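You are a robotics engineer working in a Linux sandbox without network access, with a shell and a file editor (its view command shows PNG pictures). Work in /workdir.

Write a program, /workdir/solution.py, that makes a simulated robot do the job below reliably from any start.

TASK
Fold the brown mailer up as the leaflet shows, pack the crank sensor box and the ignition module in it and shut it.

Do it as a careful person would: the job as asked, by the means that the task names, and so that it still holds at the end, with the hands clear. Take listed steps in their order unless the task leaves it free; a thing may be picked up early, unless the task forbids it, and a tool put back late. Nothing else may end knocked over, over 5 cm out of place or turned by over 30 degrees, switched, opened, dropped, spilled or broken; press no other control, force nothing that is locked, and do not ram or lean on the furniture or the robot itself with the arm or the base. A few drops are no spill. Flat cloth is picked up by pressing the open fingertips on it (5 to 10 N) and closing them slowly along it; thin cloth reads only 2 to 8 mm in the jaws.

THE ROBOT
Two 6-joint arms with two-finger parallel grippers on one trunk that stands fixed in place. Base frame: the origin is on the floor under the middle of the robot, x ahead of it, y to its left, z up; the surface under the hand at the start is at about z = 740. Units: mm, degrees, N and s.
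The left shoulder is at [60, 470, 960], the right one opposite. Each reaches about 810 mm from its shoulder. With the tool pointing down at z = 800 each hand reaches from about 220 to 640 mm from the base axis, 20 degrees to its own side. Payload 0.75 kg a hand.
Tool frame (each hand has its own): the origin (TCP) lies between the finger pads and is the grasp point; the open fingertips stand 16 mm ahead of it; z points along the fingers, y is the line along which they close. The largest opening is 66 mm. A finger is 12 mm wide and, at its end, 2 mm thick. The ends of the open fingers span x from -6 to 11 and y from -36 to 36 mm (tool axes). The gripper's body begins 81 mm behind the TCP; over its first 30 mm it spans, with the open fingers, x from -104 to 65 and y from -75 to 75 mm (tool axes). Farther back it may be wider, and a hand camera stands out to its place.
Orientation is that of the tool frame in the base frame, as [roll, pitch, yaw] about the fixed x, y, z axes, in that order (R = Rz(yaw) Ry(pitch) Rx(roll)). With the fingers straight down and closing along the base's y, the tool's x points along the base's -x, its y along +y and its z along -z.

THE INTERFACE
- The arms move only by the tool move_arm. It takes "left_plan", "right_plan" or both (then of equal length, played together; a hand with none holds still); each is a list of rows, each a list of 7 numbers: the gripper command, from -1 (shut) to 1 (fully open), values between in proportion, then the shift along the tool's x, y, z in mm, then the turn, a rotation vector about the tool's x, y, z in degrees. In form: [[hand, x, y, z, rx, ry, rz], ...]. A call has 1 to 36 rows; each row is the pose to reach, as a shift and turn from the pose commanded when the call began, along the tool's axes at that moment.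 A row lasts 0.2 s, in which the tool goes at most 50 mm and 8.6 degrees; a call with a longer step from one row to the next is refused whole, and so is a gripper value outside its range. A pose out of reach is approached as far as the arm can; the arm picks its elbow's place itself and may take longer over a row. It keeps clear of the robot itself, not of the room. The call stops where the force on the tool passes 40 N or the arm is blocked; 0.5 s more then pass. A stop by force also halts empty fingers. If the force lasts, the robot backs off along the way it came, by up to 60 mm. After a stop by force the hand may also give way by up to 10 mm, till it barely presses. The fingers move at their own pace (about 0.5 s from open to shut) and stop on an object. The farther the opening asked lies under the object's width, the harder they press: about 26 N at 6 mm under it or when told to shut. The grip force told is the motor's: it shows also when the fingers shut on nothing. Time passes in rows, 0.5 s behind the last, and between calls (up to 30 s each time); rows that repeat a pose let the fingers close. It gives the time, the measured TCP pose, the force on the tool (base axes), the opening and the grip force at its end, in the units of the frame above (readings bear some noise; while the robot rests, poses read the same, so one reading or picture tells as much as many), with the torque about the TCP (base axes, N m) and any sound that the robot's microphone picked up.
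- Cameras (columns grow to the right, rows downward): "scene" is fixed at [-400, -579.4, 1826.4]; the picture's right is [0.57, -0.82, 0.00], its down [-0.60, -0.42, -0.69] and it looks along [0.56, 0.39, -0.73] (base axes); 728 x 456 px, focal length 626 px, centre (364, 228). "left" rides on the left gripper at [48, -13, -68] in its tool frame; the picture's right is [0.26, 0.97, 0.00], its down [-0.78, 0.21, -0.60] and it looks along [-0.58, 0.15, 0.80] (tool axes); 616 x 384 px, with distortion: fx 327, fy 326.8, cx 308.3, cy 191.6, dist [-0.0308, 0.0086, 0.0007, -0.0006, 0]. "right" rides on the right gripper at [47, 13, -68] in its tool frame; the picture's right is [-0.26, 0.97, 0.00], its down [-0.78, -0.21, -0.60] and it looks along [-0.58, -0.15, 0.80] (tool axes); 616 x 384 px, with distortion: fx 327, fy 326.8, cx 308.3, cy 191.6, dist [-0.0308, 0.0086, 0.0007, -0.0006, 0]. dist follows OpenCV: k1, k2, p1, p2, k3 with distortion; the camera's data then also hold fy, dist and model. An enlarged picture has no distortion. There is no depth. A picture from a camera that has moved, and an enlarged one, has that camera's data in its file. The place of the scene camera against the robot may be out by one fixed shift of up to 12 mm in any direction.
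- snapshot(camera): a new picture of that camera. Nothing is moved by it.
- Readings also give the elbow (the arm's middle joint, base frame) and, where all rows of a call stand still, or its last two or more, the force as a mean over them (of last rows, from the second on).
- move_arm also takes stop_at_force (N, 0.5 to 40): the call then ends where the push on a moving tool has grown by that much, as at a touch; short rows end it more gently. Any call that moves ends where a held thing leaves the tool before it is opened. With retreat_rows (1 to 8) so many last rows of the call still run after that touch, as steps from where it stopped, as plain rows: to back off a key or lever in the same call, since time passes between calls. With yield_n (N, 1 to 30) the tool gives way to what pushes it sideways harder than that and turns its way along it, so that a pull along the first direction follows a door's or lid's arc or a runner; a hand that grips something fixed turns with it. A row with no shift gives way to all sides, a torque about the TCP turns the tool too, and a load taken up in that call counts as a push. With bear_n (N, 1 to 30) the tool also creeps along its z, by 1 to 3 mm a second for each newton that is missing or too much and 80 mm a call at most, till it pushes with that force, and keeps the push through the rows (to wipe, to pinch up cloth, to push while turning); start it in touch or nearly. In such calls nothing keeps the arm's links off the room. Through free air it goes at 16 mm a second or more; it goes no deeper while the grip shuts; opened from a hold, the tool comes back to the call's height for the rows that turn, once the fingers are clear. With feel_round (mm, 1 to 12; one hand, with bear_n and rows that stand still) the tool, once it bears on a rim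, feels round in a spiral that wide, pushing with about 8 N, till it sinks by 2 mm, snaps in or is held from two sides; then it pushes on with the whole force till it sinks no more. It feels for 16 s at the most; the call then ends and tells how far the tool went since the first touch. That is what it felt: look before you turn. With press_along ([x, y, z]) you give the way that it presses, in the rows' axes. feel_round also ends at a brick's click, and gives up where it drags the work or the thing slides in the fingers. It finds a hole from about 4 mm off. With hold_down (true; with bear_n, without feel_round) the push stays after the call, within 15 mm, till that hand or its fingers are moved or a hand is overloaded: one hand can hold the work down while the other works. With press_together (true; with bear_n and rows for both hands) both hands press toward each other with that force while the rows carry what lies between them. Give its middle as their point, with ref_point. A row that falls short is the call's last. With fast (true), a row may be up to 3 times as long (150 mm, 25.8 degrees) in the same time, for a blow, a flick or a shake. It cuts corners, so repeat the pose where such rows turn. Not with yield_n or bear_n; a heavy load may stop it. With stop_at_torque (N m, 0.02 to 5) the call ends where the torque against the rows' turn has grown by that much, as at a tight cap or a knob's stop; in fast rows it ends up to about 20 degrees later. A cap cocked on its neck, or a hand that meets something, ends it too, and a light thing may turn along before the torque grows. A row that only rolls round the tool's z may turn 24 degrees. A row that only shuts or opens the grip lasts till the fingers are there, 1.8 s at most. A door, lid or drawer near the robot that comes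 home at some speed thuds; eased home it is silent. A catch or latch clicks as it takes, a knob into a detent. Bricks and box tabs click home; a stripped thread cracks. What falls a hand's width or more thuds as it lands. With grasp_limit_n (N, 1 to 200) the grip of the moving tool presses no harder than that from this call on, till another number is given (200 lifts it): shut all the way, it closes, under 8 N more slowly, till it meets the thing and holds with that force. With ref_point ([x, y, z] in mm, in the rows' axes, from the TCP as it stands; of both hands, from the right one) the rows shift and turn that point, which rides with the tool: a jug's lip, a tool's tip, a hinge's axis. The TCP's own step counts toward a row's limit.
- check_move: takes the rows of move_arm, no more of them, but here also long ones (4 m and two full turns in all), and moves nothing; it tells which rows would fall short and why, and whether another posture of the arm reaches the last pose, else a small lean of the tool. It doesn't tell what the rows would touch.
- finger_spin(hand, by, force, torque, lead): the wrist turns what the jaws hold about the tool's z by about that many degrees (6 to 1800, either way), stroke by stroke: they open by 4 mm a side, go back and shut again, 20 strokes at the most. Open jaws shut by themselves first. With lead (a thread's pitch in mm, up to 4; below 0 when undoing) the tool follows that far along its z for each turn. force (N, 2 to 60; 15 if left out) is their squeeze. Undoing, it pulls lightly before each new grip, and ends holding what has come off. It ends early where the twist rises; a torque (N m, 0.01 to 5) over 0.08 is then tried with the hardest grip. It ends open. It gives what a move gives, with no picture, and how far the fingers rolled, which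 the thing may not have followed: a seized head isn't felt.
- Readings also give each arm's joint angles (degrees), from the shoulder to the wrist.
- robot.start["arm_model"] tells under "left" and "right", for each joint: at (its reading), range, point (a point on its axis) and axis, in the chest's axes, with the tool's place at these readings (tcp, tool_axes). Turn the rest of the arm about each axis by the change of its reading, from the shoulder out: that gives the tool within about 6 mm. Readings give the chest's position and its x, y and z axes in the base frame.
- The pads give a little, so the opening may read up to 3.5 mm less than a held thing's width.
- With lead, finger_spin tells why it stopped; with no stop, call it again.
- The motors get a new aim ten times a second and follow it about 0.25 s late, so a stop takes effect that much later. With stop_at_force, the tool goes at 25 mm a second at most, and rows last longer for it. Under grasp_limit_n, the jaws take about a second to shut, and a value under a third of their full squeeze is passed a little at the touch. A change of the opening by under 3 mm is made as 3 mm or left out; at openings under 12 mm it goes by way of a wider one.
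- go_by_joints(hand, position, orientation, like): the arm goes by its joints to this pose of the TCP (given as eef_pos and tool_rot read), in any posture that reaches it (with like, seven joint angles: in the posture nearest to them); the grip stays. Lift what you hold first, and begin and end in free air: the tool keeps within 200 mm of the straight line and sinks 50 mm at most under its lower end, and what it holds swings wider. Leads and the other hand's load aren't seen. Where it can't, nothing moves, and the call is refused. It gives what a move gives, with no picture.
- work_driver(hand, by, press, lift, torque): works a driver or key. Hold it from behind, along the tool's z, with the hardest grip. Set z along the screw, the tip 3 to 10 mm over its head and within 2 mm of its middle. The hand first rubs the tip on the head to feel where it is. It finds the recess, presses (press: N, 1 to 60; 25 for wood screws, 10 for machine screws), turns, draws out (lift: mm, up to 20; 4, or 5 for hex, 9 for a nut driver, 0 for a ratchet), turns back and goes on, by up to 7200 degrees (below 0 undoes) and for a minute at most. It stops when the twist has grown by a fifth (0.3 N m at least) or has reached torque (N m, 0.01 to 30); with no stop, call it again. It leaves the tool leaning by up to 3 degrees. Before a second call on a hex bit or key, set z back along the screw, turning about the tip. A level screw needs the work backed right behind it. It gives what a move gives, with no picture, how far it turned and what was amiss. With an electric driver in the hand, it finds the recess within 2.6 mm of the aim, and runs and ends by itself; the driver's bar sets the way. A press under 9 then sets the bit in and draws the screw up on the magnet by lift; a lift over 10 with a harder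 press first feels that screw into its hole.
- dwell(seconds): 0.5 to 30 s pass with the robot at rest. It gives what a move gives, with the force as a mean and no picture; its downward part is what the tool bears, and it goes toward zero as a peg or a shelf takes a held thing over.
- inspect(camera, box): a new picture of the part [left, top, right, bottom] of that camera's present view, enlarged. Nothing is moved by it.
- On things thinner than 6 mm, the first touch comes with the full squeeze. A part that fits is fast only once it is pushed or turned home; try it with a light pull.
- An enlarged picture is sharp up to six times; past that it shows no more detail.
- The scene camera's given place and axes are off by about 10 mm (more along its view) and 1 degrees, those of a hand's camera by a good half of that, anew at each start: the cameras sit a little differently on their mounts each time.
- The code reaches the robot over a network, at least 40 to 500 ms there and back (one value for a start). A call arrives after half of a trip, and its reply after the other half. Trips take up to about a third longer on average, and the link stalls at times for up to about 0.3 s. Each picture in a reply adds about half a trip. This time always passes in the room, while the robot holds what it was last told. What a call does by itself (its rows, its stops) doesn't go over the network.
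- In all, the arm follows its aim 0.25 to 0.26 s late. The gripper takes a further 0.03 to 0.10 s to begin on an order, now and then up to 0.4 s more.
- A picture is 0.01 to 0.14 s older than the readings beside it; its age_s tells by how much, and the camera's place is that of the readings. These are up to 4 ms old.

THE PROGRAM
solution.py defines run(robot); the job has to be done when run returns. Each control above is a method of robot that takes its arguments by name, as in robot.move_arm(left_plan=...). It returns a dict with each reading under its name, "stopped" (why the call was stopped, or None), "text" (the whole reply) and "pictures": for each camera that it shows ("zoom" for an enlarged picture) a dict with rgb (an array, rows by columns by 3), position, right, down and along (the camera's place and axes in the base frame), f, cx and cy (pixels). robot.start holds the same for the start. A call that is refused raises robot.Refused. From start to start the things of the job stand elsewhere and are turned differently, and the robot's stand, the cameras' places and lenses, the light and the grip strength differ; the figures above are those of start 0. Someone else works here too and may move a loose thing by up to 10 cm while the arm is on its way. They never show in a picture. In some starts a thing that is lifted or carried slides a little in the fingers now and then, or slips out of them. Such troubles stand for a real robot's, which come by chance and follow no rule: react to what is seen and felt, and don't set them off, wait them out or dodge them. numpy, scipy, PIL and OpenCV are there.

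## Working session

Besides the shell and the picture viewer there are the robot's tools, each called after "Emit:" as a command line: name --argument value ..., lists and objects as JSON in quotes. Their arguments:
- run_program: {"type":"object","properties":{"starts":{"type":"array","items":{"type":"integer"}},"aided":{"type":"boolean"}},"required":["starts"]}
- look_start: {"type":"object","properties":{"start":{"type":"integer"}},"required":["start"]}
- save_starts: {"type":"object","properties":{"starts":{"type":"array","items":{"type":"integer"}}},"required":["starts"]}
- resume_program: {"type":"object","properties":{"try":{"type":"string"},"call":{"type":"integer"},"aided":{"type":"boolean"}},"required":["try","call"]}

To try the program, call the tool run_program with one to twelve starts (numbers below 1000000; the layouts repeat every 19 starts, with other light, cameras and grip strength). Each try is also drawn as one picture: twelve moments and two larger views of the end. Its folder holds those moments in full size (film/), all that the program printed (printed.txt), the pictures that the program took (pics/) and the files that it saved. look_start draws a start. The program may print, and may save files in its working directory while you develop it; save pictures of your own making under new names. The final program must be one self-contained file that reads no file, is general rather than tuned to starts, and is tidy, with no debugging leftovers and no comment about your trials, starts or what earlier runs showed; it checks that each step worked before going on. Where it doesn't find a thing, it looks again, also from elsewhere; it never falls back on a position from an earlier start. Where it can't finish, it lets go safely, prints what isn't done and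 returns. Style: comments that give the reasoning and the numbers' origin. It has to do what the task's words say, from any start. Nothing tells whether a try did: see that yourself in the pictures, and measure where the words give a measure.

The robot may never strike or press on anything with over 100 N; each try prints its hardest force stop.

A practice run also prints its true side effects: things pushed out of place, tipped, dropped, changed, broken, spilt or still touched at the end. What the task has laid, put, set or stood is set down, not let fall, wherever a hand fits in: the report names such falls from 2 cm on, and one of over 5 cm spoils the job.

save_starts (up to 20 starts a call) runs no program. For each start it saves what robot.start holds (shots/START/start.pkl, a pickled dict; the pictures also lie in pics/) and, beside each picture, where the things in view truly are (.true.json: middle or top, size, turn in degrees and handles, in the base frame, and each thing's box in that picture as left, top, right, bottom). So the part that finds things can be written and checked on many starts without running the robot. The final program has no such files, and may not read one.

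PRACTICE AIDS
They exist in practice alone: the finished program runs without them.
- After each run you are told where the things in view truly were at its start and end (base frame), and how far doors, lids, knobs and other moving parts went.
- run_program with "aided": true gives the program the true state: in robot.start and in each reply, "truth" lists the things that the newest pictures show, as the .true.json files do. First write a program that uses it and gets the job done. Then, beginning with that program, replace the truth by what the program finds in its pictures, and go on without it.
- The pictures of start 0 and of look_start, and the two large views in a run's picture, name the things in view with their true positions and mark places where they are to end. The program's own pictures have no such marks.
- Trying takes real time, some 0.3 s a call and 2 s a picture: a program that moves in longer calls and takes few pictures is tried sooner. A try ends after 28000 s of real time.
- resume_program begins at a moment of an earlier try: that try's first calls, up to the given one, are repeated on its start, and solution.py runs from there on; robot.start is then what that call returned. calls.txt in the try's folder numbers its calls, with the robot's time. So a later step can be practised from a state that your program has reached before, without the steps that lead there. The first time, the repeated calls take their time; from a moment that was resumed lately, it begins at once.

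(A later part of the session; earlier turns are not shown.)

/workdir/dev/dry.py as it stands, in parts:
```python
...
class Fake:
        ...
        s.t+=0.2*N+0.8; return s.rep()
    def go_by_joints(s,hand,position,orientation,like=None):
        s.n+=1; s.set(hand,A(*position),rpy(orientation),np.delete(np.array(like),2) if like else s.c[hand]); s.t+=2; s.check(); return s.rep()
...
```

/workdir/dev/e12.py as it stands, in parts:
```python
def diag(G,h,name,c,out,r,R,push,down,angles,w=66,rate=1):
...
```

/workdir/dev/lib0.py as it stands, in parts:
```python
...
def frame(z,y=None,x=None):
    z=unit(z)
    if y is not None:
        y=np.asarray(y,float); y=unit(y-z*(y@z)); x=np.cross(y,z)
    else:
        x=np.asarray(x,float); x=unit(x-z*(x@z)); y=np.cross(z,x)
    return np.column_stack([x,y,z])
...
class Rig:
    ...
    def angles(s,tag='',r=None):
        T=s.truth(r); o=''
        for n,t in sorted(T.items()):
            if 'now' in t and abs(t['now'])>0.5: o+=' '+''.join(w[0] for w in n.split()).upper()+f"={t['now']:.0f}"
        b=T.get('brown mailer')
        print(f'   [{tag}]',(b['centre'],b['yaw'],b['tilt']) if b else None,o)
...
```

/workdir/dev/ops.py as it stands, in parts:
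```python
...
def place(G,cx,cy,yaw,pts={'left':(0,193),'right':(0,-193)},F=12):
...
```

View /tmp/m.png

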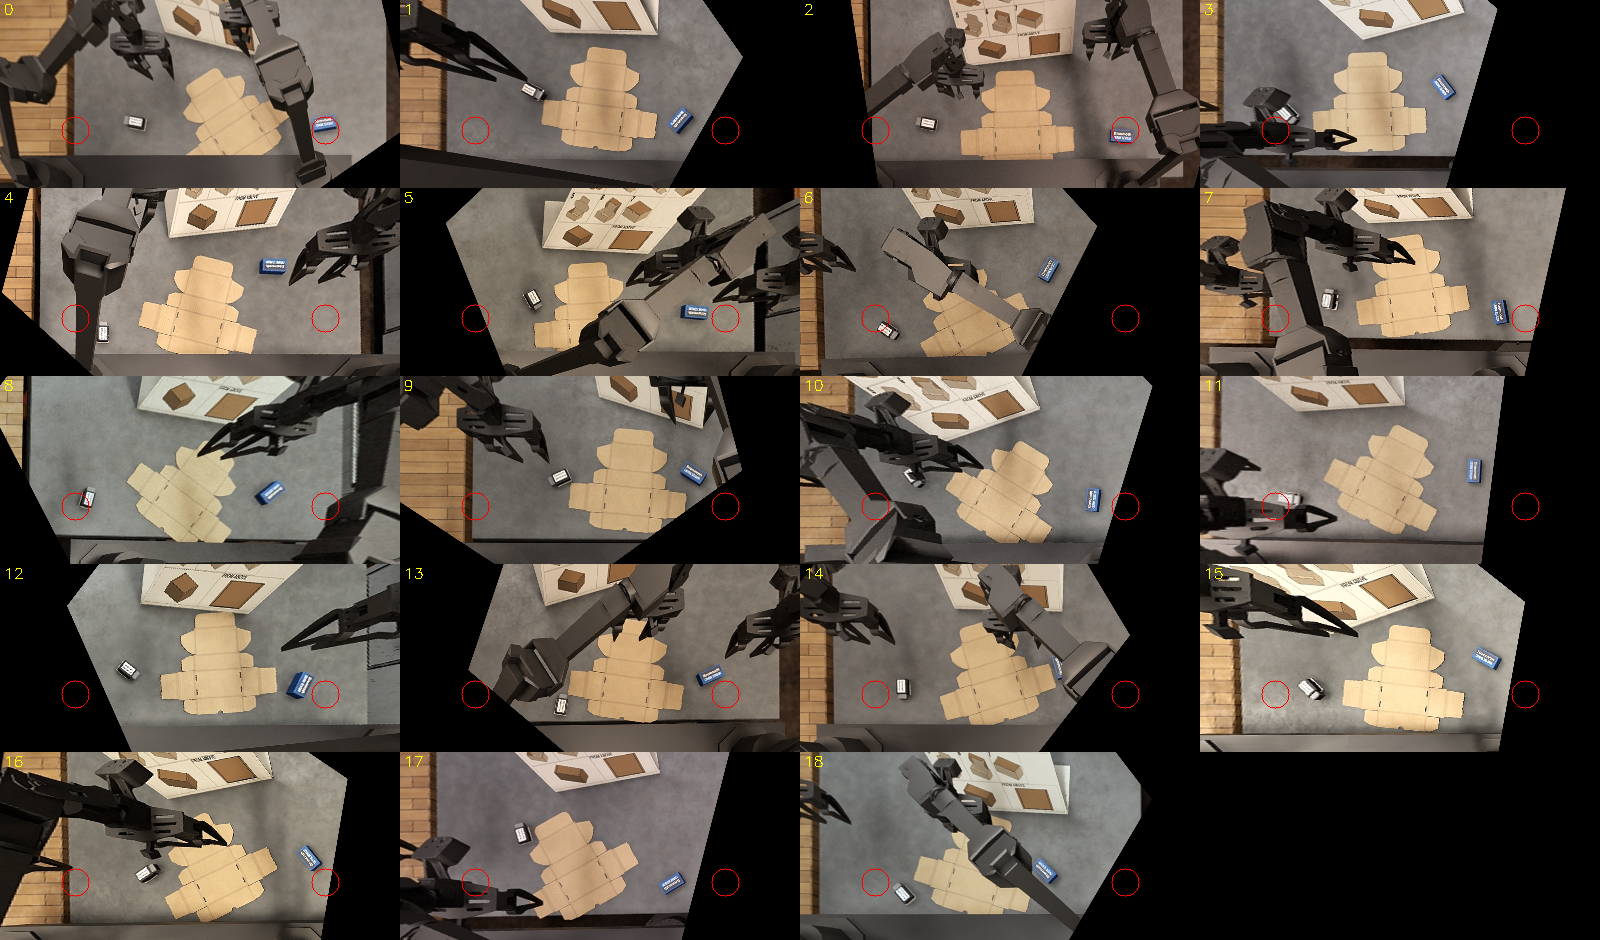

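```bash
mkdir -p /workdir/src; cd /workdir/src; cat > a_base.py <<'E'
"""Fold a roll-end mailer, pack the crank sensor box and the ignition module, and shut it.

The leaflet's order is kept: front and back wall, ears, side walls (rolled in till their tabs click),
then packing, tuck flap and wings, and the lid. One hand holds the card down while the other folds.
A crease springs back by about two fifths, so whatever has to stand by itself is bent well past its
place. The arms are first calibrated against the flat blank; after that the hand cameras measure the
mailer's place and its fold angles between the steps, and a step that fell short is done again.

Units are mm, degrees, N and s. Most poses are given in the mailer's frame: origin on the table under
the middle of its floor, x toward the lid, y to the left, z up. "side" is +1 for left, -1 for right.
"""
from typing import NamedTuple

import cv2
import numpy as np
from scipy.ndimage import map_coordinates
from scipy.optimize import least_squares
from scipy.spatial.transform import Rotation

TABLE = 740.0  # height of the table top, from the robot's description
SIDES = (1, -1)


class Failed(Exception):
    """A step could not be done."""


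class Blocked(Failed):
    """A hand met something or could not reach; the step may be tried again."""


# ---------------------------------------------------------------------------------------- geometry

def vec(*values):
    return np.array(values, float)


X, Y, UP, ZERO = vec(1, 0, 0), vec(0, 1, 0), vec(0, 0, 1), vec(0, 0, 0)
norm = np.linalg.norm
ramp = np.interp


def sin_cos(angle):
    return np.sin(np.radians(angle)), np.cos(np.radians(angle))


def atan(y, x):
    return np.degrees(np.arctan2(y, x))


def wrap(angle, period=360):
    return (angle + period / 2) % period - period / 2


def rx(angle):
    s, c = sin_cos(angle)
    return np.array([[1, 0, 0], [0, c, -s], [0, s, c]])


def ry(angle):
    s, c = sin_cos(angle)
    return np.array([[c, 0, s], [0, 1, 0], [-s, 0, c]])


def rz(angle):
    s, c = sin_cos(angle)
    return np.array([[c, -s, 0], [s, c, 0], [0, 0, 1]])


def from_rotvec(turn):
    return cv2.Rodrigues(np.radians(turn))[0]


def to_rotvec(rot):
    return Rotation.from_matrix(rot).as_rotvec(degrees=True)


def about(centre, rot, point):
    return centre + rot @ (point - centre)


def aim(heading, pitch, spin=0):
    """Tool axes with the fingers heading that way, `pitch` below level. Without spin the jaws close
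    sideways and the camera hangs underneath."""
    return rz(heading) @ ry(pitch + 90) @ rz(spin)


class Pose(NamedTuple):
    """The point between the fingertips, the tool's axes, the jaws' gap and the force that the hand is
    to exert. None keeps the present value."""
    tip: np.ndarray = None
    rot: np.ndarray = None
    gap: float = None
    push: np.ndarray = None

    def moved(self, shift):
        return self._replace(tip=self.tip + shift)

    def pushing(self, force):
        return self._replace(push=force)

    def finger(self, toward):
        """The tip of the finger that lies on the `toward` side."""
        jaw = self.rot[:, 1]
        return self.tip + jaw * np.sign(jaw @ toward) * (self.gap / 2 + 0.3)


def finger_at(point, rot, gap, toward, push=None):
    """The pose that puts the tip of the finger on the `toward` side at `point`."""
    return Pose(point - Pose(ZERO, rot, gap).finger(toward), rot, gap, push)


def blend(a, b, share):
    return Pose(a.tip + share * (b.tip - a.tip), a.rot @ from_rotvec(share * to_rotvec(a.rot.T @ b.rot)),
                a.gap + share * (b.gap - a.gap), a.push + share * (b.push - a.push))


def steps_between(a, b, step, turn):
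    return max(1, int(np.ceil(max(norm(b.tip - a.tip) / step, norm(to_rotvec(a.rot.T @ b.rot)) / turn))))


# -------------------------------------------------------------------------------------- kinematics
# Links and joint ranges are those of robot.start["arm_model"]; its fixed third joint is left out.

LOWEST = vec(-175, -104, 2, -175, -105, -175)
HIGHEST = vec(175, 70, 178, 175, 126, 175)
UPPER_ARM, FOREARM, HAND = vec(60, 0, 300), 300.0, 199.7
FLANGE = ry(90)
TIP = vec(3.3, 0, 16)  # middle of the fingertips' end edges, in the tool frame
OPEN = 66.0


def shoulder(side):
    return vec(60, 470 * side, 960)


def chain(side, q):
    """TCP, tool axes, and each joint's place and axis."""
    yawed = rz(-side * q[0])
    upper = yawed @ ry(q[1])
    fore = upper @ ry(q[2] - 90)
    rolled = fore @ rx(-side * q[3])
    bent = rolled @ ry(q[4])
    base = shoulder(side)
    elbow = base + upper @ UPPER_ARM
    wrist = elbow + FOREARM * fore[:, 0]
    places = np.array([base, base, elbow, wrist, wrist, wrist])
    axes = np.array([-side * UP, yawed[:, 1], yawed[:, 1], -side * fore[:, 0], rolled[:, 1], -side * bent[:, 0]])
    return wrist + HAND * bent[:, 0], bent @ rx(-side * q[5]) @ FLANGE, places, axes


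def solve_joints(side, tcp, rot, near):
    """Joint angles for a tool pose, with the wrist posture nearest to `near`; None beyond reach."""
    wrist = tcp - HAND * rot[:, 2] - shoulder(side)
    span, upper = norm(wrist), norm(UPPER_ARM)
    if span > upper + FOREARM - 0.5:
        return None
    crank = atan(UPPER_ARM[0], UPPER_ARM[2])
    at_shoulder = np.degrees(np.arccos((upper ** 2 + span ** 2 - FOREARM ** 2) / (2 * upper * span)))
    at_elbow = np.degrees(np.arccos((upper ** 2 + FOREARM ** 2 - span ** 2) / (2 * upper * FOREARM)))
    yaw = atan(wrist[1], wrist[0])
    lean, bend = atan(norm(wrist[:2]), wrist[2]) - at_shoulder - crank, 180 - at_elbow + crank
    m = (rz(yaw) @ ry(lean + bend - 90)).T @ rot @ FLANGE.T
    roll, pitch, spin = atan(m[1, 0], -m[2, 0]), atan(norm(m[1:, 0]), m[0, 0]), atan(m[0, 1], m[0, 2])
    options = [vec(-side * yaw, lean, bend, -side * wrap(roll + flip), sign * pitch, -side * wrap(spin + flip))
               for flip, sign in ((0, 1), (180, -1))]
    return min(options, key=lambda q: np.abs(q - near).sum())


def joint_torques(side, q, push):
    """N m at each joint from the arm's own weight, and from a force exerted at the fingertips."""
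    tcp, rot, places, axes = chain(side, q)

    def moments(point, force):
        return (np.cross(point - places, force) * axes).sum(1) / 1000

    links = ((0.8, (places[1] + places[2]) / 2 + 30 * UP, 2), (0.7, (places[2] + places[3]) / 2, 3),
             (0.85, places[3] + rot @ vec(-10, 0, 85), 6))  # kg, centre, number of joints that carry it
    weight = sum(moments(centre, -9.81 * kg * UP) * (np.arange(6) < carried) for kg, centre, carried in links)
    return weight, moments(tcp + rot @ TIP, push)
E
cat > b_rig.py <<'E'


# ------------------------------------------------------------------------------------------ motion
# The servos act as springs with friction, so each command is led by what the joint will give way.
# The figures are fitted to the difference between commanded and read joint angles.

SAG = vec(0, 0.16, 0.16, 1.0, 0.5, 0)  # degrees per N m of the arm's weight
SOFTNESS = vec(0.5, 0.2, 0.22, 1.25, 0.6, 2.0)  # degrees per N m of a push
FRICTION = vec(0.26, 0.6, 0.4, 0.1, 0.1, 0.35)  # degrees by which a moving joint trails
USUAL_POSTURE = vec(50, 10, 90, 0, 60, 0)
MAX_ROWS, ROW_STEP, ROW_TURN = 36, 49, 8.5  # just inside move_arm's limits


class Arm:
    """One arm. Its methods take and give poses in the mailer's frame; `goal` is in the base frame."""

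    def __init__(self, rig, side):
        self.rig, self.side = rig, side
        self.name = "left" if side > 0 else "right"
        self.errors = np.zeros(12)  # joint offsets, then shift and turn of the camera on its mount
        tcp, rot = self.read_tool()
        position, axes = camera_pose(rig.reply["pictures"][self.name])
        self.mount = rot.T @ (position - tcp), rot.T @ axes
        self.goal = Pose(gap=self.gap)
        self.trail = []  # the way that the hand came since its last jump
        self.take_over(1.0)

    @property
    def other(self):
        return self.rig.arms[-self.side]

    @property
    def gap(self):
        return self.rig.reply[self.name + "_gripper_width"]

    @property
    def aimed(self):
        return self.rig.mailer.to_local(self.goal)

    @property
    def actual(self):
        return self.rig.mailer.to_local(self.true_pose(self.read_joints()))

    def read_tool(self):
        reply = self.rig.reply
        return (vec(*reply[self.name + "_eef_pos"]),
                Rotation.from_euler("xyz", reply[self.name + "_tool_rot"], degrees=True).as_matrix())

    def read_joints(self, tool=None):
        """The tool's pose is read more finely than the joints, so these are solved from it."""
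        rough = np.delete(vec(*self.rig.reply[self.name + "_joint angles"]), 2)
        fine = solve_joints(self.side, *(tool or self.read_tool()), rough)
        return rough if fine is None else fine

    def true_pose(self, q):
        tcp, rot = chain(self.side, q + self.errors[:6])[:2]
        return Pose(tcp + rot @ TIP, rot, self.gap, ZERO)

    def joints_for(self, pose, near=USUAL_POSTURE):
        """What the motors must read for a pose in the base frame; None if the arm cannot take it."""
        q = solve_joints(self.side, pose.tip - pose.rot @ TIP, pose.rot, near)
        if q is None or np.any(q < LOWEST) or np.any(q > HIGHEST):
            return None
        return q - self.errors[:6]

    def reaches(self, pose):
        return self.joints_for(self.rig.mailer.to_base(pose)) is not None

    def take_over(self, sagged):
        """Carry on from where the arm is; `sagged` is the share of its sag that it has gone through."""
        self.q = self.read_joints()
        self.goal = self.true_pose(self.q)._replace(gap=self.goal.gap)
        self.lead, self.trim, self.windup = np.zeros(6), np.zeros(6), np.zeros(6)
        weight = joint_torques(self.side, self.q, ZERO)[0]
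        self.command = Pose(*chain(self.side, self.q - sagged * SAG * weight)[:2], self.goal.gap, ZERO)

    def command_for(self, pose):
        """Advance the servo model to this pose, and give the TCP command that brings the hand there."""
        q = self.joints_for(pose, self.q)
        weight, load = joint_torques(self.side, q, pose.push)
        travel, windup = q - self.q, SOFTNESS * load
        # Friction opposes the motion, or the growing push in a joint that stands still.
        urge = travel + (windup - self.windup) * np.exp(-np.abs(travel) / 0.1)
        self.lead = np.clip(self.lead + 4 * urge, -FRICTION, FRICTION)
        self.q, self.windup, self.goal = q, windup, pose
        return Pose(*chain(self.side, q - SAG * weight + self.lead + windup + self.trim)[:2], pose.gap, ZERO)

    def jump(self, pose):
        """Go through free air by the joints; the jaws stay as they are."""
        goal = self.rig.mailer.to_base(pose._replace(gap=self.goal.gap, push=ZERO))
        q = self.joints_for(goal)
        if q is None:
            raise Blocked(f"the {self.name} hand cannot reach")
        tcp, rot = chain(self.side, q - SAG * joint_torques(self.side, q, ZERO)[0])[:2]
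        self.rig.call("go_by_joints", hand=self.name, position=tcp.tolist(), like=np.insert(q, 2, 0).tolist(),
                      orientation=Rotation.from_matrix(rot).as_euler("xyz", degrees=True).tolist())
        if self.rig.reply["stopped"]:
            self.rig.recover([self])
            raise Blocked(f"the {self.name} hand was stopped on its way")
        self.q, self.goal, self.trail = q, goal, [goal]
        self.command = Pose(tcp, rot, goal.gap, ZERO)
        self.lead = np.clip(q - self.read_joints(), -FRICTION, FRICTION)
        self.trim, self.windup = np.zeros(6), np.zeros(6)

    def go(self, *poses, **how):
        self.rig.go({self: poses}, **how)

    def shift(self, by, **how):
        self.go(Pose(self.aimed.tip + by), **how)

    def grip(self, gap, hold=2, **how):
        """The jaws run ahead of the arm, so where that matters they get a call of their own."""
        self.go(Pose(gap=gap), hold=hold, **how)

    def settle(self, tolerance=1.0):
        """In free air: take out what the servo model missed."""
        for _ in range(3):
            if norm(self.actual.tip - self.aimed.tip) < tolerance:
                return
            miss = self.q - self.read_joints()
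            off = np.abs(miss) > vec(0.05, 0.05, 0.07, 0.15, 0.15, 0.5)  # each about 0.5 mm at the tips
            already_led = np.sign(miss) * self.lead > 0.9 * FRICTION
            self.trim = np.clip(self.trim + 0.8 * miss * off * already_led, -1, 1)
            self.lead = np.where(off, np.sign(miss) * FRICTION, self.lead)
            self.go(Pose(), hold=1)

    def retrace(self):
        """Back out the way that the hand came, which is known to be free."""
        way = [self.rig.mailer.to_local(pose.pushing(ZERO)) for pose in self.trail[::-1]]
        if way:
            self.go(*way)
            self.trail = self.trail[:1]

    def look(self):
        picture = self.rig.call("snapshot", camera=self.name)["pictures"][self.name]
        return View(self, picture)


class Rig:
    """Both arms, the latest readings and what is known of the mailer."""

    def __init__(self, robot):
        self.robot, self.reply = robot, robot.start
        self.mailer = Mailer()
        self.arms = {side: Arm(self, side) for side in SIDES}
        self.left, self.right = self.arms[1], self.arms[-1]
        self.clicks = 0

    def call(self, control, **arguments):
        try:
            reply = getattr(self.robot, control)(**arguments)
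        except self.robot.Refused as refusal:
            raise Blocked(f"{control} was refused: {refusal}") from None
        if "left_eef_pos" in reply:
            self.reply = reply
        self.clicks += str(reply.get("heard", "")).count("click")
        dev_call(self, control, arguments, reply)  #DEV
        return reply

    def wait(self, seconds):
        self.call("dwell", seconds=seconds)

    def go(self, plans, step=25, turn=6, hold=0, **options):
        """Move one hand or both through lists of poses, by at most `step` and `turn` a row."""
        paths = {arm: [arm.goal] for arm in plans}
        corners = {arm: [] for arm in plans}
        for poses in zip(*plans.values()):
            for arm, pose in zip(plans, poses):
                given = self.mailer.to_base(pose)
                corners[arm].append(Pose(*(old if new is None else new for new, old in zip(given, paths[arm][-1]))))
            count = max(steps_between(paths[arm][-1], corners[arm][-1], step, turn) for arm in plans)
            for arm, path in paths.items():
                path += [blend(path[-1], corners[arm][-1], (i + 1) / count) for i in range(count)]
        for arm, path in paths.items():
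            q = arm.q
            for pose in path[1:]:
                q = arm.joints_for(pose, q)
                if q is None:
                    raise Blocked(f"the {arm.name} hand cannot reach")
        self.follow({arm: path[1:] + path[-1:] * hold for arm, path in paths.items()}, options)

    def follow(self, paths, options):
        arms = list(paths)
        ahead = list(zip(*paths.values()))
        while ahead:
            rows, ends = {arm: [] for arm in arms}, []
            for poses in ahead:
                targets = {arm: arm.command_for(pose) for arm, pose in zip(arms, poses)}
                starts = {arm: (rows[arm] or [arm.command])[-1] for arm in arms}
                count = max(steps_between(starts[arm], targets[arm], ROW_STEP, ROW_TURN) for arm in arms)
                for arm in arms:
                    rows[arm] += [blend(starts[arm], targets[arm], (i + 1) / count) for i in range(count)]
                ends.append(len(rows[arms[0]]))
                if ends[-1] > MAX_ROWS - 6 or any(norm(to_rotvec(arm.command.rot.T @ targets[arm].rot)) > 150
                                                  for arm in arms):
                    break
            plans = {}
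            for arm in arms:
                tcp, rot = arm.command[:2]
                plans[arm.name + "_plan"] = [
                    [float(np.clip(2 * row.gap / OPEN - 1, -1, 1)), *(rot.T @ (row.tip - tcp)).tolist(),
                     *to_rotvec(rot.T @ row.rot).tolist()] for row in rows[arm]]
            stopped = self.call("move_arm", **plans, **options)["stopped"]
            row = re.search(r"row (\d+)", stopped or "")
            done = int(np.searchsorted(ends, int(row.group(1)))) if row else len(ends)
            for index, arm in enumerate(arms):
                arm.command = rows[arm][-1]
                arm.trail += [poses[index] for poses in ahead[:done]]
            ahead = ahead[done:]
            if stopped:
                self.recover(arms)
                # Card that springs out from between the jaws counts as a lost load, but does no harm.
                if "held thing" not in stopped:
                    raise Blocked(stopped)

    def recover(self, moving):
        """A stop cancels both hands' commands, so a hand that was holding the card must press again."""
        pushes = {arm: arm.goal.push for arm in self.arms.values()}
        for arm, push in pushes.items():
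            arm.take_over(0.0 if push.any() else 0.5)
        for arm, push in pushes.items():
            if arm not in moving and push.any():
                self.follow({arm: [arm.goal.pushing(push / 2), arm.goal.pushing(push)]}, {})
E
sed -i 's/^from typing import NamedTuple/import re\nfrom typing import NamedTuple/' a_base.py
cat > c_mailer.py <<'E'


# ------------------------------------------------------------------------------------- the mailer
# Its cut was measured in calibrated pictures of the flat blank. Corners are (x, y) while it lies flat.

CARD = 3.0  # thickness
FRONT_HINGE, BACK_HINGE = vec(-54, 0, 1.5), vec(54, 0, 1.5)
EAR_HINGE_Y, WING_HINGE_Y, SIDE_HINGE_Y = 89.8, 82.0, 93.3
RIM = 64.5  # height of the creases along the top of the walls
LID_HINGE, LID_LENGTH = vec(54, 0, RIM), 104.6


class Panel(NamedTuple):
    parent: object
    hinge: np.ndarray  # a point on its crease
    out: np.ndarray  # from the crease toward its free edge
    corners: np.ndarray


def cut_panels():
    def mirrored(half):
        return half + [(x, -y) for x, y in half[::-1]]

    def panel(parent, hinge, out, corners, scale=(1, 1)):
        return Panel(parent, hinge, out, np.array(corners, float) * scale)

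    panels = {
        "floor": panel(None, ZERO, X, mirrored([(-54, 93.3), (54, 93.3)])),
        "front": panel("floor", -54 * X, -X, mirrored([(-54, 89.8), (-117, 89.8), (-117, 10), (-110, 7), (-107, 1)])),
        "back": panel("floor", 54 * X, X, mirrored([(54, 89.8), (117, 89.8)])),
        "lid": panel("back", 117 * X, X, mirrored([(117, 82), (221.6, 82)])),
        "tuck": panel("lid", 221.6 * X, X, mirrored([(221.6, 77.5), (259, 77.5), (268, 75), (275, 68), (277.6, 59)]))}
    ear = [(57, 89.8), (115.3, 89.8), (114, 115), (100, 139), (61, 139), (57, 135)]
    wing = [(120, 82), (214, 82), (197, 135.5), (165, 135.5), (147, 123), (132, 109), (124, 97)]
    outer = [(-55.4, 93.3), (55.4, 93.3), (55.4, 156.3), (-55.4, 156.3)]
    top = [(-51.5, 156.3), (51.5, 156.3), (51.5, 162.9), (-51.5, 162.9)]
    inner = [(51.5, 162.9), (48.7, 223.3), (39, 223.3), (36.5, 226.5), (20, 226.5), (17.5, 223.3)]
    inner += [(-x, y) for x, y in inner[::-1]]
    for side in SIDES:
        out = side * Y
        panels["front ear", side] = panel("front", EAR_HINGE_Y * out, out, ear, (-1, side))
        panels["back ear", side] = panel("back", EAR_HINGE_Y * out, out, ear, (1, side))
        panels["wing", side] = panel("lid", WING_HINGE_Y * out, out, wing, (1, side))
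        panels["outer", side] = panel("floor", SIDE_HINGE_Y * out, out, outer, (1, side))
        panels["top", side] = panel(("outer", side), 156.3 * out, out, top, (1, side))
        panels["inner", side] = panel(("top", side), 162.9 * out, out, inner, (1, side))
    return panels


PANELS = cut_panels()


def rim_samples(name, spacing=4.0):
    """Points along a panel's edges in the flat blank, with their outward normals."""
    corners = PANELS[name].corners
    turning = np.sign(cv2.contourArea(corners.astype(np.float32), True))
    points, normals = [], []
    for a, b in zip(corners, np.roll(corners, -1, 0)):
        length = norm(b - a)
        along = (b - a) / length
        count = int((length - 4) / spacing)  # corners are rounded: keep 2 mm off them
        for i in range(count if length >= 9 else 0):
            points.append((*(a + along * (2 + (i + 0.5) / count * (length - 4))), 0))
            normals.append((along[1] * turning, -along[0] * turning, 0))
    return np.reshape(points, (-1, 3)), np.reshape(normals, (-1, 3))


def flat_outline():
    """The samples of the flat blank's outer edge: those with no other panel just beyond them."""
    points, normals = map(np.vstack, zip(*map(rim_samples, PANELS)))
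    outer = [all(cv2.pointPolygonTest(panel.corners.astype(np.float32), tuple(beyond[:2]), False) < 0
                 for panel in PANELS.values()) for beyond in points + 4 * normals]
    return points[outer] + CARD * UP, normals[outer]


class Mailer:
    """Where the mailer stands, and how far each panel is folded."""

    def __init__(self):
        self.place = vec(0, 0, 0)  # x, y and yaw in the base frame
        self.angles = dict.fromkeys(PANELS, 0.0)

    @property
    def origin(self):
        return vec(*self.place[:2], TABLE)

    @property
    def axes(self):
        return rz(self.place[2])

    def to_base(self, pose):
        tip, rot, gap, push = pose
        axes = self.axes
        return Pose(None if tip is None else self.origin + axes @ tip, None if rot is None else axes @ rot, gap,
                    None if push is None else axes @ push)

    def to_local(self, pose):
        back = self.axes.T
        return Pose(back @ (pose.tip - self.origin), back @ pose.rot, pose.gap,
                    None if pose.push is None else back @ pose.push)


def placings(place, angles):
    """For each panel, the rotation and shift that take its flat points into the base frame."""
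    result = {"floor": (rz(place[2]), vec(place[0], place[1], TABLE + CARD / 2))}
    for name, panel in PANELS.items():
        if panel.parent:
            rot, shift = result[panel.parent]
            fold = from_rotvec(np.cross(panel.out, UP) * angles[name])
            result[name] = rot @ fold, shift + rot @ (panel.hinge - fold @ panel.hinge)
    return result
E
cat > d_vision.py <<'E'


# ------------------------------------------------------------------------------------------ vision

def camera_pose(picture):
    axes = np.column_stack([picture["right"], picture["down"], picture["along"]])
    return vec(*picture["position"]), Rotation.from_matrix(axes).as_matrix()


class View:
    """A picture from a hand camera, with the joint angles at which it was taken."""

    def __init__(self, arm, picture):
        self.arm, self.lens, self.gap = arm, picture, arm.gap
        position, axes = camera_pose(picture)
        rot = axes @ arm.mount[1].T
        self.q = arm.read_joints((position - rot @ arm.mount[0], rot))
        self.rgb = cv2.GaussianBlur(picture["rgb"].astype(np.float32), (0, 0), 0.7)
        self.light = self.rgb.mean(2)
        self.tan = (self.rgb[..., 0] - self.rgb[..., 2]) / (self.light + 20)  # high on card, in shade too
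        dev_view(self)  #DEV

    def camera(self, errors=None):
        """The camera's place and axes in the base frame, with the arm's errors taken out."""
        errors = self.arm.errors if errors is None else errors
        tcp, rot = chain(self.arm.side, self.q + errors[:6])[:2]
        return tcp + rot @ (self.arm.mount[0] + errors[6:9]), rot @ from_rotvec(errors[9:]) @ self.arm.mount[1]

    def project(self, camera, points):
        local = (points - camera[0]) @ camera[1]
        depth = np.maximum(local[..., 2], 1e-3)
        x, y = local[..., 0] / depth, local[..., 1] / depth
        k1, k2, p1, p2, _ = self.lens["dist"]
        r2 = np.minimum(x * x + y * y, 3)
        scale = 1 + k1 * r2 + k2 * r2 * r2
        x, y = (x * scale + 2 * p1 * x * y + p2 * (r2 + 2 * x * x), y * scale + p1 * (r2 + 2 * y * y) + 2 * p2 * x * y)
        return np.stack([self.lens["cx"] + self.lens["f"] * x, self.lens["cy"] + self.lens["fy"] * y], -1)

    def shows(self, pixels):
        return np.all((pixels > 1) & (pixels < vec(*self.light.shape[::-1]) - 1), -1)

    def edge_normals(self, camera, points, along, outward):
        """Pixels of edge points, and unit vectors across the edges that point outward in the picture."""
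        pixels = self.project(camera, points)
        tangent = self.project(camera, points + along) - pixels
        across = tangent[:, ::-1] * vec(1, -1) / (norm(tangent, axis=1)[:, None] + 1e-9)
        return pixels, across * np.sign(((self.project(camera, points + outward) - pixels) * across).sum(1))[:, None]

    def from_above(self, centre, half, cell, height):
        """The pixel of each cell in a level square grid round `centre`; rows run along x."""
        offsets = np.arange(-half, half + cell / 2, cell)
        x, y = np.meshgrid(centre[0] + offsets, centre[1] + offsets, indexing="ij")
        return self.project(self.camera(), np.stack([x, y, np.full_like(x, TABLE + height)], -1))


def sample(image, pixels):
    return map_coordinates(image, [pixels[..., 1] - 0.5, pixels[..., 0] - 0.5], order=1, mode="nearest")


def best_match(evidence, stencil, cell, yaws):
    """Shift from the grid's middle, yaw and score of the best fit of a stencil turned about its middle."""
    middle = (stencil.shape[0] - 1) / 2
    best = (-np.inf,)
    for yaw in yaws:
        turned = cv2.warpAffine(stencil, cv2.getRotationMatrix2D((middle, middle), float(yaw), 1), stencil.shape[:2])
        scores = cv2.matchTemplate(evidence.astype(np.float32), turned, cv2.TM_CCORR)
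        peak = np.unravel_index(scores.argmax(), scores.shape)
        best = max(best, (float(scores[peak]), *((vec(*peak) - (vec(*scores.shape) - 1) / 2) * cell), yaw))
    return vec(*best[1:]), best[0]


def spot_blank(view, centre, reach, yaws):
    """Rough place of the flat blank and the share of it that is seen: card inside its outline, none round it."""
    cell, radius = 4.0, 312.0
    inside = np.zeros((int(2 * radius / cell) + 1,) * 2, np.uint8)
    for panel in PANELS.values():
        cv2.fillPoly(inside, [np.int32(np.round((panel.corners[:, ::-1] + radius) / cell))], 1)
    stencil = np.float32(2.0 * inside - cv2.dilate(inside, np.ones((15, 15))))
    pixels = view.from_above(centre, radius + reach, cell, CARD)
    known = view.shows(pixels) & (sample(view.light, pixels) > 60)  # the arms are darker than that
    tan = sample(view.tan, pixels)
    if known.sum() < 500:
        return None, 0
    threshold = np.mean(np.percentile(tan[known], (10, 92)))
    found, score = best_match(np.sign(tan - threshold) * known, stencil, cell, yaws)
    return found + vec(*centre[:2], 0), score / np.abs(stencil).sum()


def fit_blank(view, place):
    """The camera's pose relative to the flat blank from the blank's outline, and the weights of its six
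    numbers; None if too little of the outline is seen."""
    points, normals = flat_outline()
    position, axes = view.camera()
    back = rz(-place[2])
    first = camera = back @ (position - vec(*place[:2], TABLE)), back @ axes
    for reach in (25, 15, 8, 5, 3, 3):  # pixels searched across the edge
        pixels, across = view.edge_normals(camera, points, np.cross(normals, UP), normals)
        steps = np.arange(-reach - 3, reach + 3.1, 0.5)
        line = pixels[:, None] + steps[None, :, None] * across[:, None]
        tan, light, shown = sample(view.tan, line), sample(view.light, line), view.shows(line)
        card_ends = (shown[:, :-12] & shown[:, 12:] & (tan[:, :-12] > 0.18) & (tan[:, 12:] < tan[:, :-12] - 0.08)
                     & (light[:, :-12] > 90) & (light[:, 12:] > 45))
        drop = light[:, 4:-8] - light[:, 8:-4]
        offsets, strength = strongest(drop, card_ends, steps[6:-6])
        good = strength > 8
        if good.sum() < 40:
            return None
        seen = (pixels + offsets[:, None] * across)[good]

        def miss(change):
            moved = camera[0] + change[:3], from_rotvec(change[3:]) @ camera[1]
            return ((view.project(moved, points[good]) - seen) * across[good]).sum(1)

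        for _ in range(4):
            drift = np.r_[camera[0] - first[0], to_rotvec(camera[1] @ first[1].T)]
            spread = vec(15, 15, 15, 5, 5, 5) / (3 if reach > 5 else 1)
            change, weights, misses = robust_step(miss, drift, spread, max(0.5, reach / 5))
            camera = camera[0] + change[:3], from_rotvec(change[3:]) @ camera[1]
    if np.sum(np.abs(misses) < 1) < max(40, 0.7 * len(misses)):
        return None
    # Neighbouring edge points err alike, and the gears have play: trust the fit less than its points suggest.
    doubt = 20 * np.linalg.inv(weights) + np.diag(vec(0.5, 0.5, 0.5, 0.1, 0.1, 0.1) ** 2)
    dev_flat(view, camera, seen, misses)  #DEV
    return camera, np.linalg.cholesky(np.linalg.inv(doubt)).T


def strongest(response, allowed, steps):
    """Along each row: the place of the strongest allowed response, near ones preferred, and its strength."""
    rows = np.arange(len(response))
    peak = np.argmax(response * allowed * (1 - 0.3 * np.abs(steps) / steps[-1]), 1)
    inner = np.clip(peak, 1, len(steps) - 2)
    before, at, after = (response[rows, inner + k] for k in (-1, 0, 1))
    between = np.clip(0.5 * (before - after) / np.minimum(before - 2 * at + after, -1e-6), -1, 1)
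    return steps[peak] + between * (steps[1] - steps[0]), at * allowed[rows, peak] * (peak == inner)


def robust_step(miss, drift, spread, noise):
    """One Gauss-Newton step that plays down outliers. The unknowns stand `drift` off their expected values,
    which are good to `spread`. Gives the step, the unknowns' weight matrix and the misses."""
    misses = miss(np.zeros(len(drift)))
    slopes = np.column_stack([(miss(0.01 * unit) - misses) / 0.01 for unit in np.eye(len(drift))])
    trust = 1 / (noise ** 2 + misses ** 2)
    weights = slopes.T @ (slopes * trust[:, None]) + np.diag(spread ** -2.0)
    return -np.linalg.solve(weights, slopes.T @ (trust * misses) + drift / spread ** 2), weights, misses


def adjust(rig, sightings):
    """Find both arms' errors and the blank's place from sightings of it. Gives the worst disagreement that
    remains, in standard deviations."""
    expected = np.repeat(vec(3, 3, 5, 0.8), 3)  # sizes of the errors, from the robot's description

    def misses(unknown):
        errors = {1: unknown[3:15], -1: unknown[15:]}
        back, result = rz(-unknown[2]), [errors[side] / expected for side in SIDES]
        for view, (seen, weights) in sightings:
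            position, axes = view.camera(errors[view.arm.side])
            result.append(weights @ np.r_[back @ (position - vec(*unknown[:2], TABLE)) - seen[0],
                                          to_rotvec(back @ axes @ seen[1].T)])
        return np.concatenate(result)

    fit = least_squares(misses, np.r_[rig.mailer.place, rig.left.errors, rig.right.errors], method="lm")
    rig.mailer.place, rig.left.errors, rig.right.errors = np.split(fit.x, (3, 15))
    return norm(fit.fun[24:].reshape(-1, 6), axis=1).max()
E
```

```text
(no output)
```

```bash
cd /workdir; ls; ls src dev; wc -l src/*.py dev/*.py
```

```text
dev
lg.sh
log.txt
mk.sh
mont.py
pics
runs
shots
solution.py
src
start0
dev:
a2.py
a3.py
a4.py
a5.py
clear.py
ctl.py
dry.py
e1.py
e10.py
e11.py
e12.py
e13.py
e14.py
e15.py
e16.py
e17.py
e18.py
e19.py
e2.py
e20.py
e21.py
e22.py
e23.py
e24.py
e25.py
e3.py
e4.py
e5.py
e6.py
e7.py
e8.py
e9.py
env.py
flat.py
kin.py
lib0.py
model.py
mv.py
ops.py
rect.py
sol_050.py
tr.py

src:
a_base.py
b_rig.py
c_mailer.py
d_vision.py
   181 src/a_base.py
   223 src/b_rig.py
   111 src/c_mailer.py
   163 src/d_vision.py
    17 dev/a2.py
    31 dev/a3.py
    12 dev/a4.py
    19 dev/a5.py
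    43 dev/clear.py
    98 dev/ctl.py
    66 dev/dry.py
    18 dev/e1.py
    23 dev/e10.py
    32 dev/e11.py
    23 dev/e12.py
    26 dev/e13.py
     2 dev/e14.py
     9 dev/e15.py
     4 dev/e16.py
    14 dev/e17.py
     4 dev/e18.py
     4 dev/e19.py
    23 dev/e2.py
     4 dev/e20.py
     5 dev/e21.py
     4 dev/e22.py
     5 dev/e23.py
     5 dev/e24.py
     4 dev/e25.py
    20 dev/e3.py
    20 dev/e4.py
    26 dev/e5.py
    21 dev/e6.py
    31 dev/e7.py
    27 dev/e8.py
    35 dev/e9.py
     5 dev/env.py
    50 dev/flat.py
    23 dev/kin.py
    98 dev/lib0.py
    23 dev/model.py
     9 dev/mv.py
   339 dev/ops.py
    10 dev/rect.py
   562 dev/sol_050.py
    10 dev/tr.py
  2482 total
```

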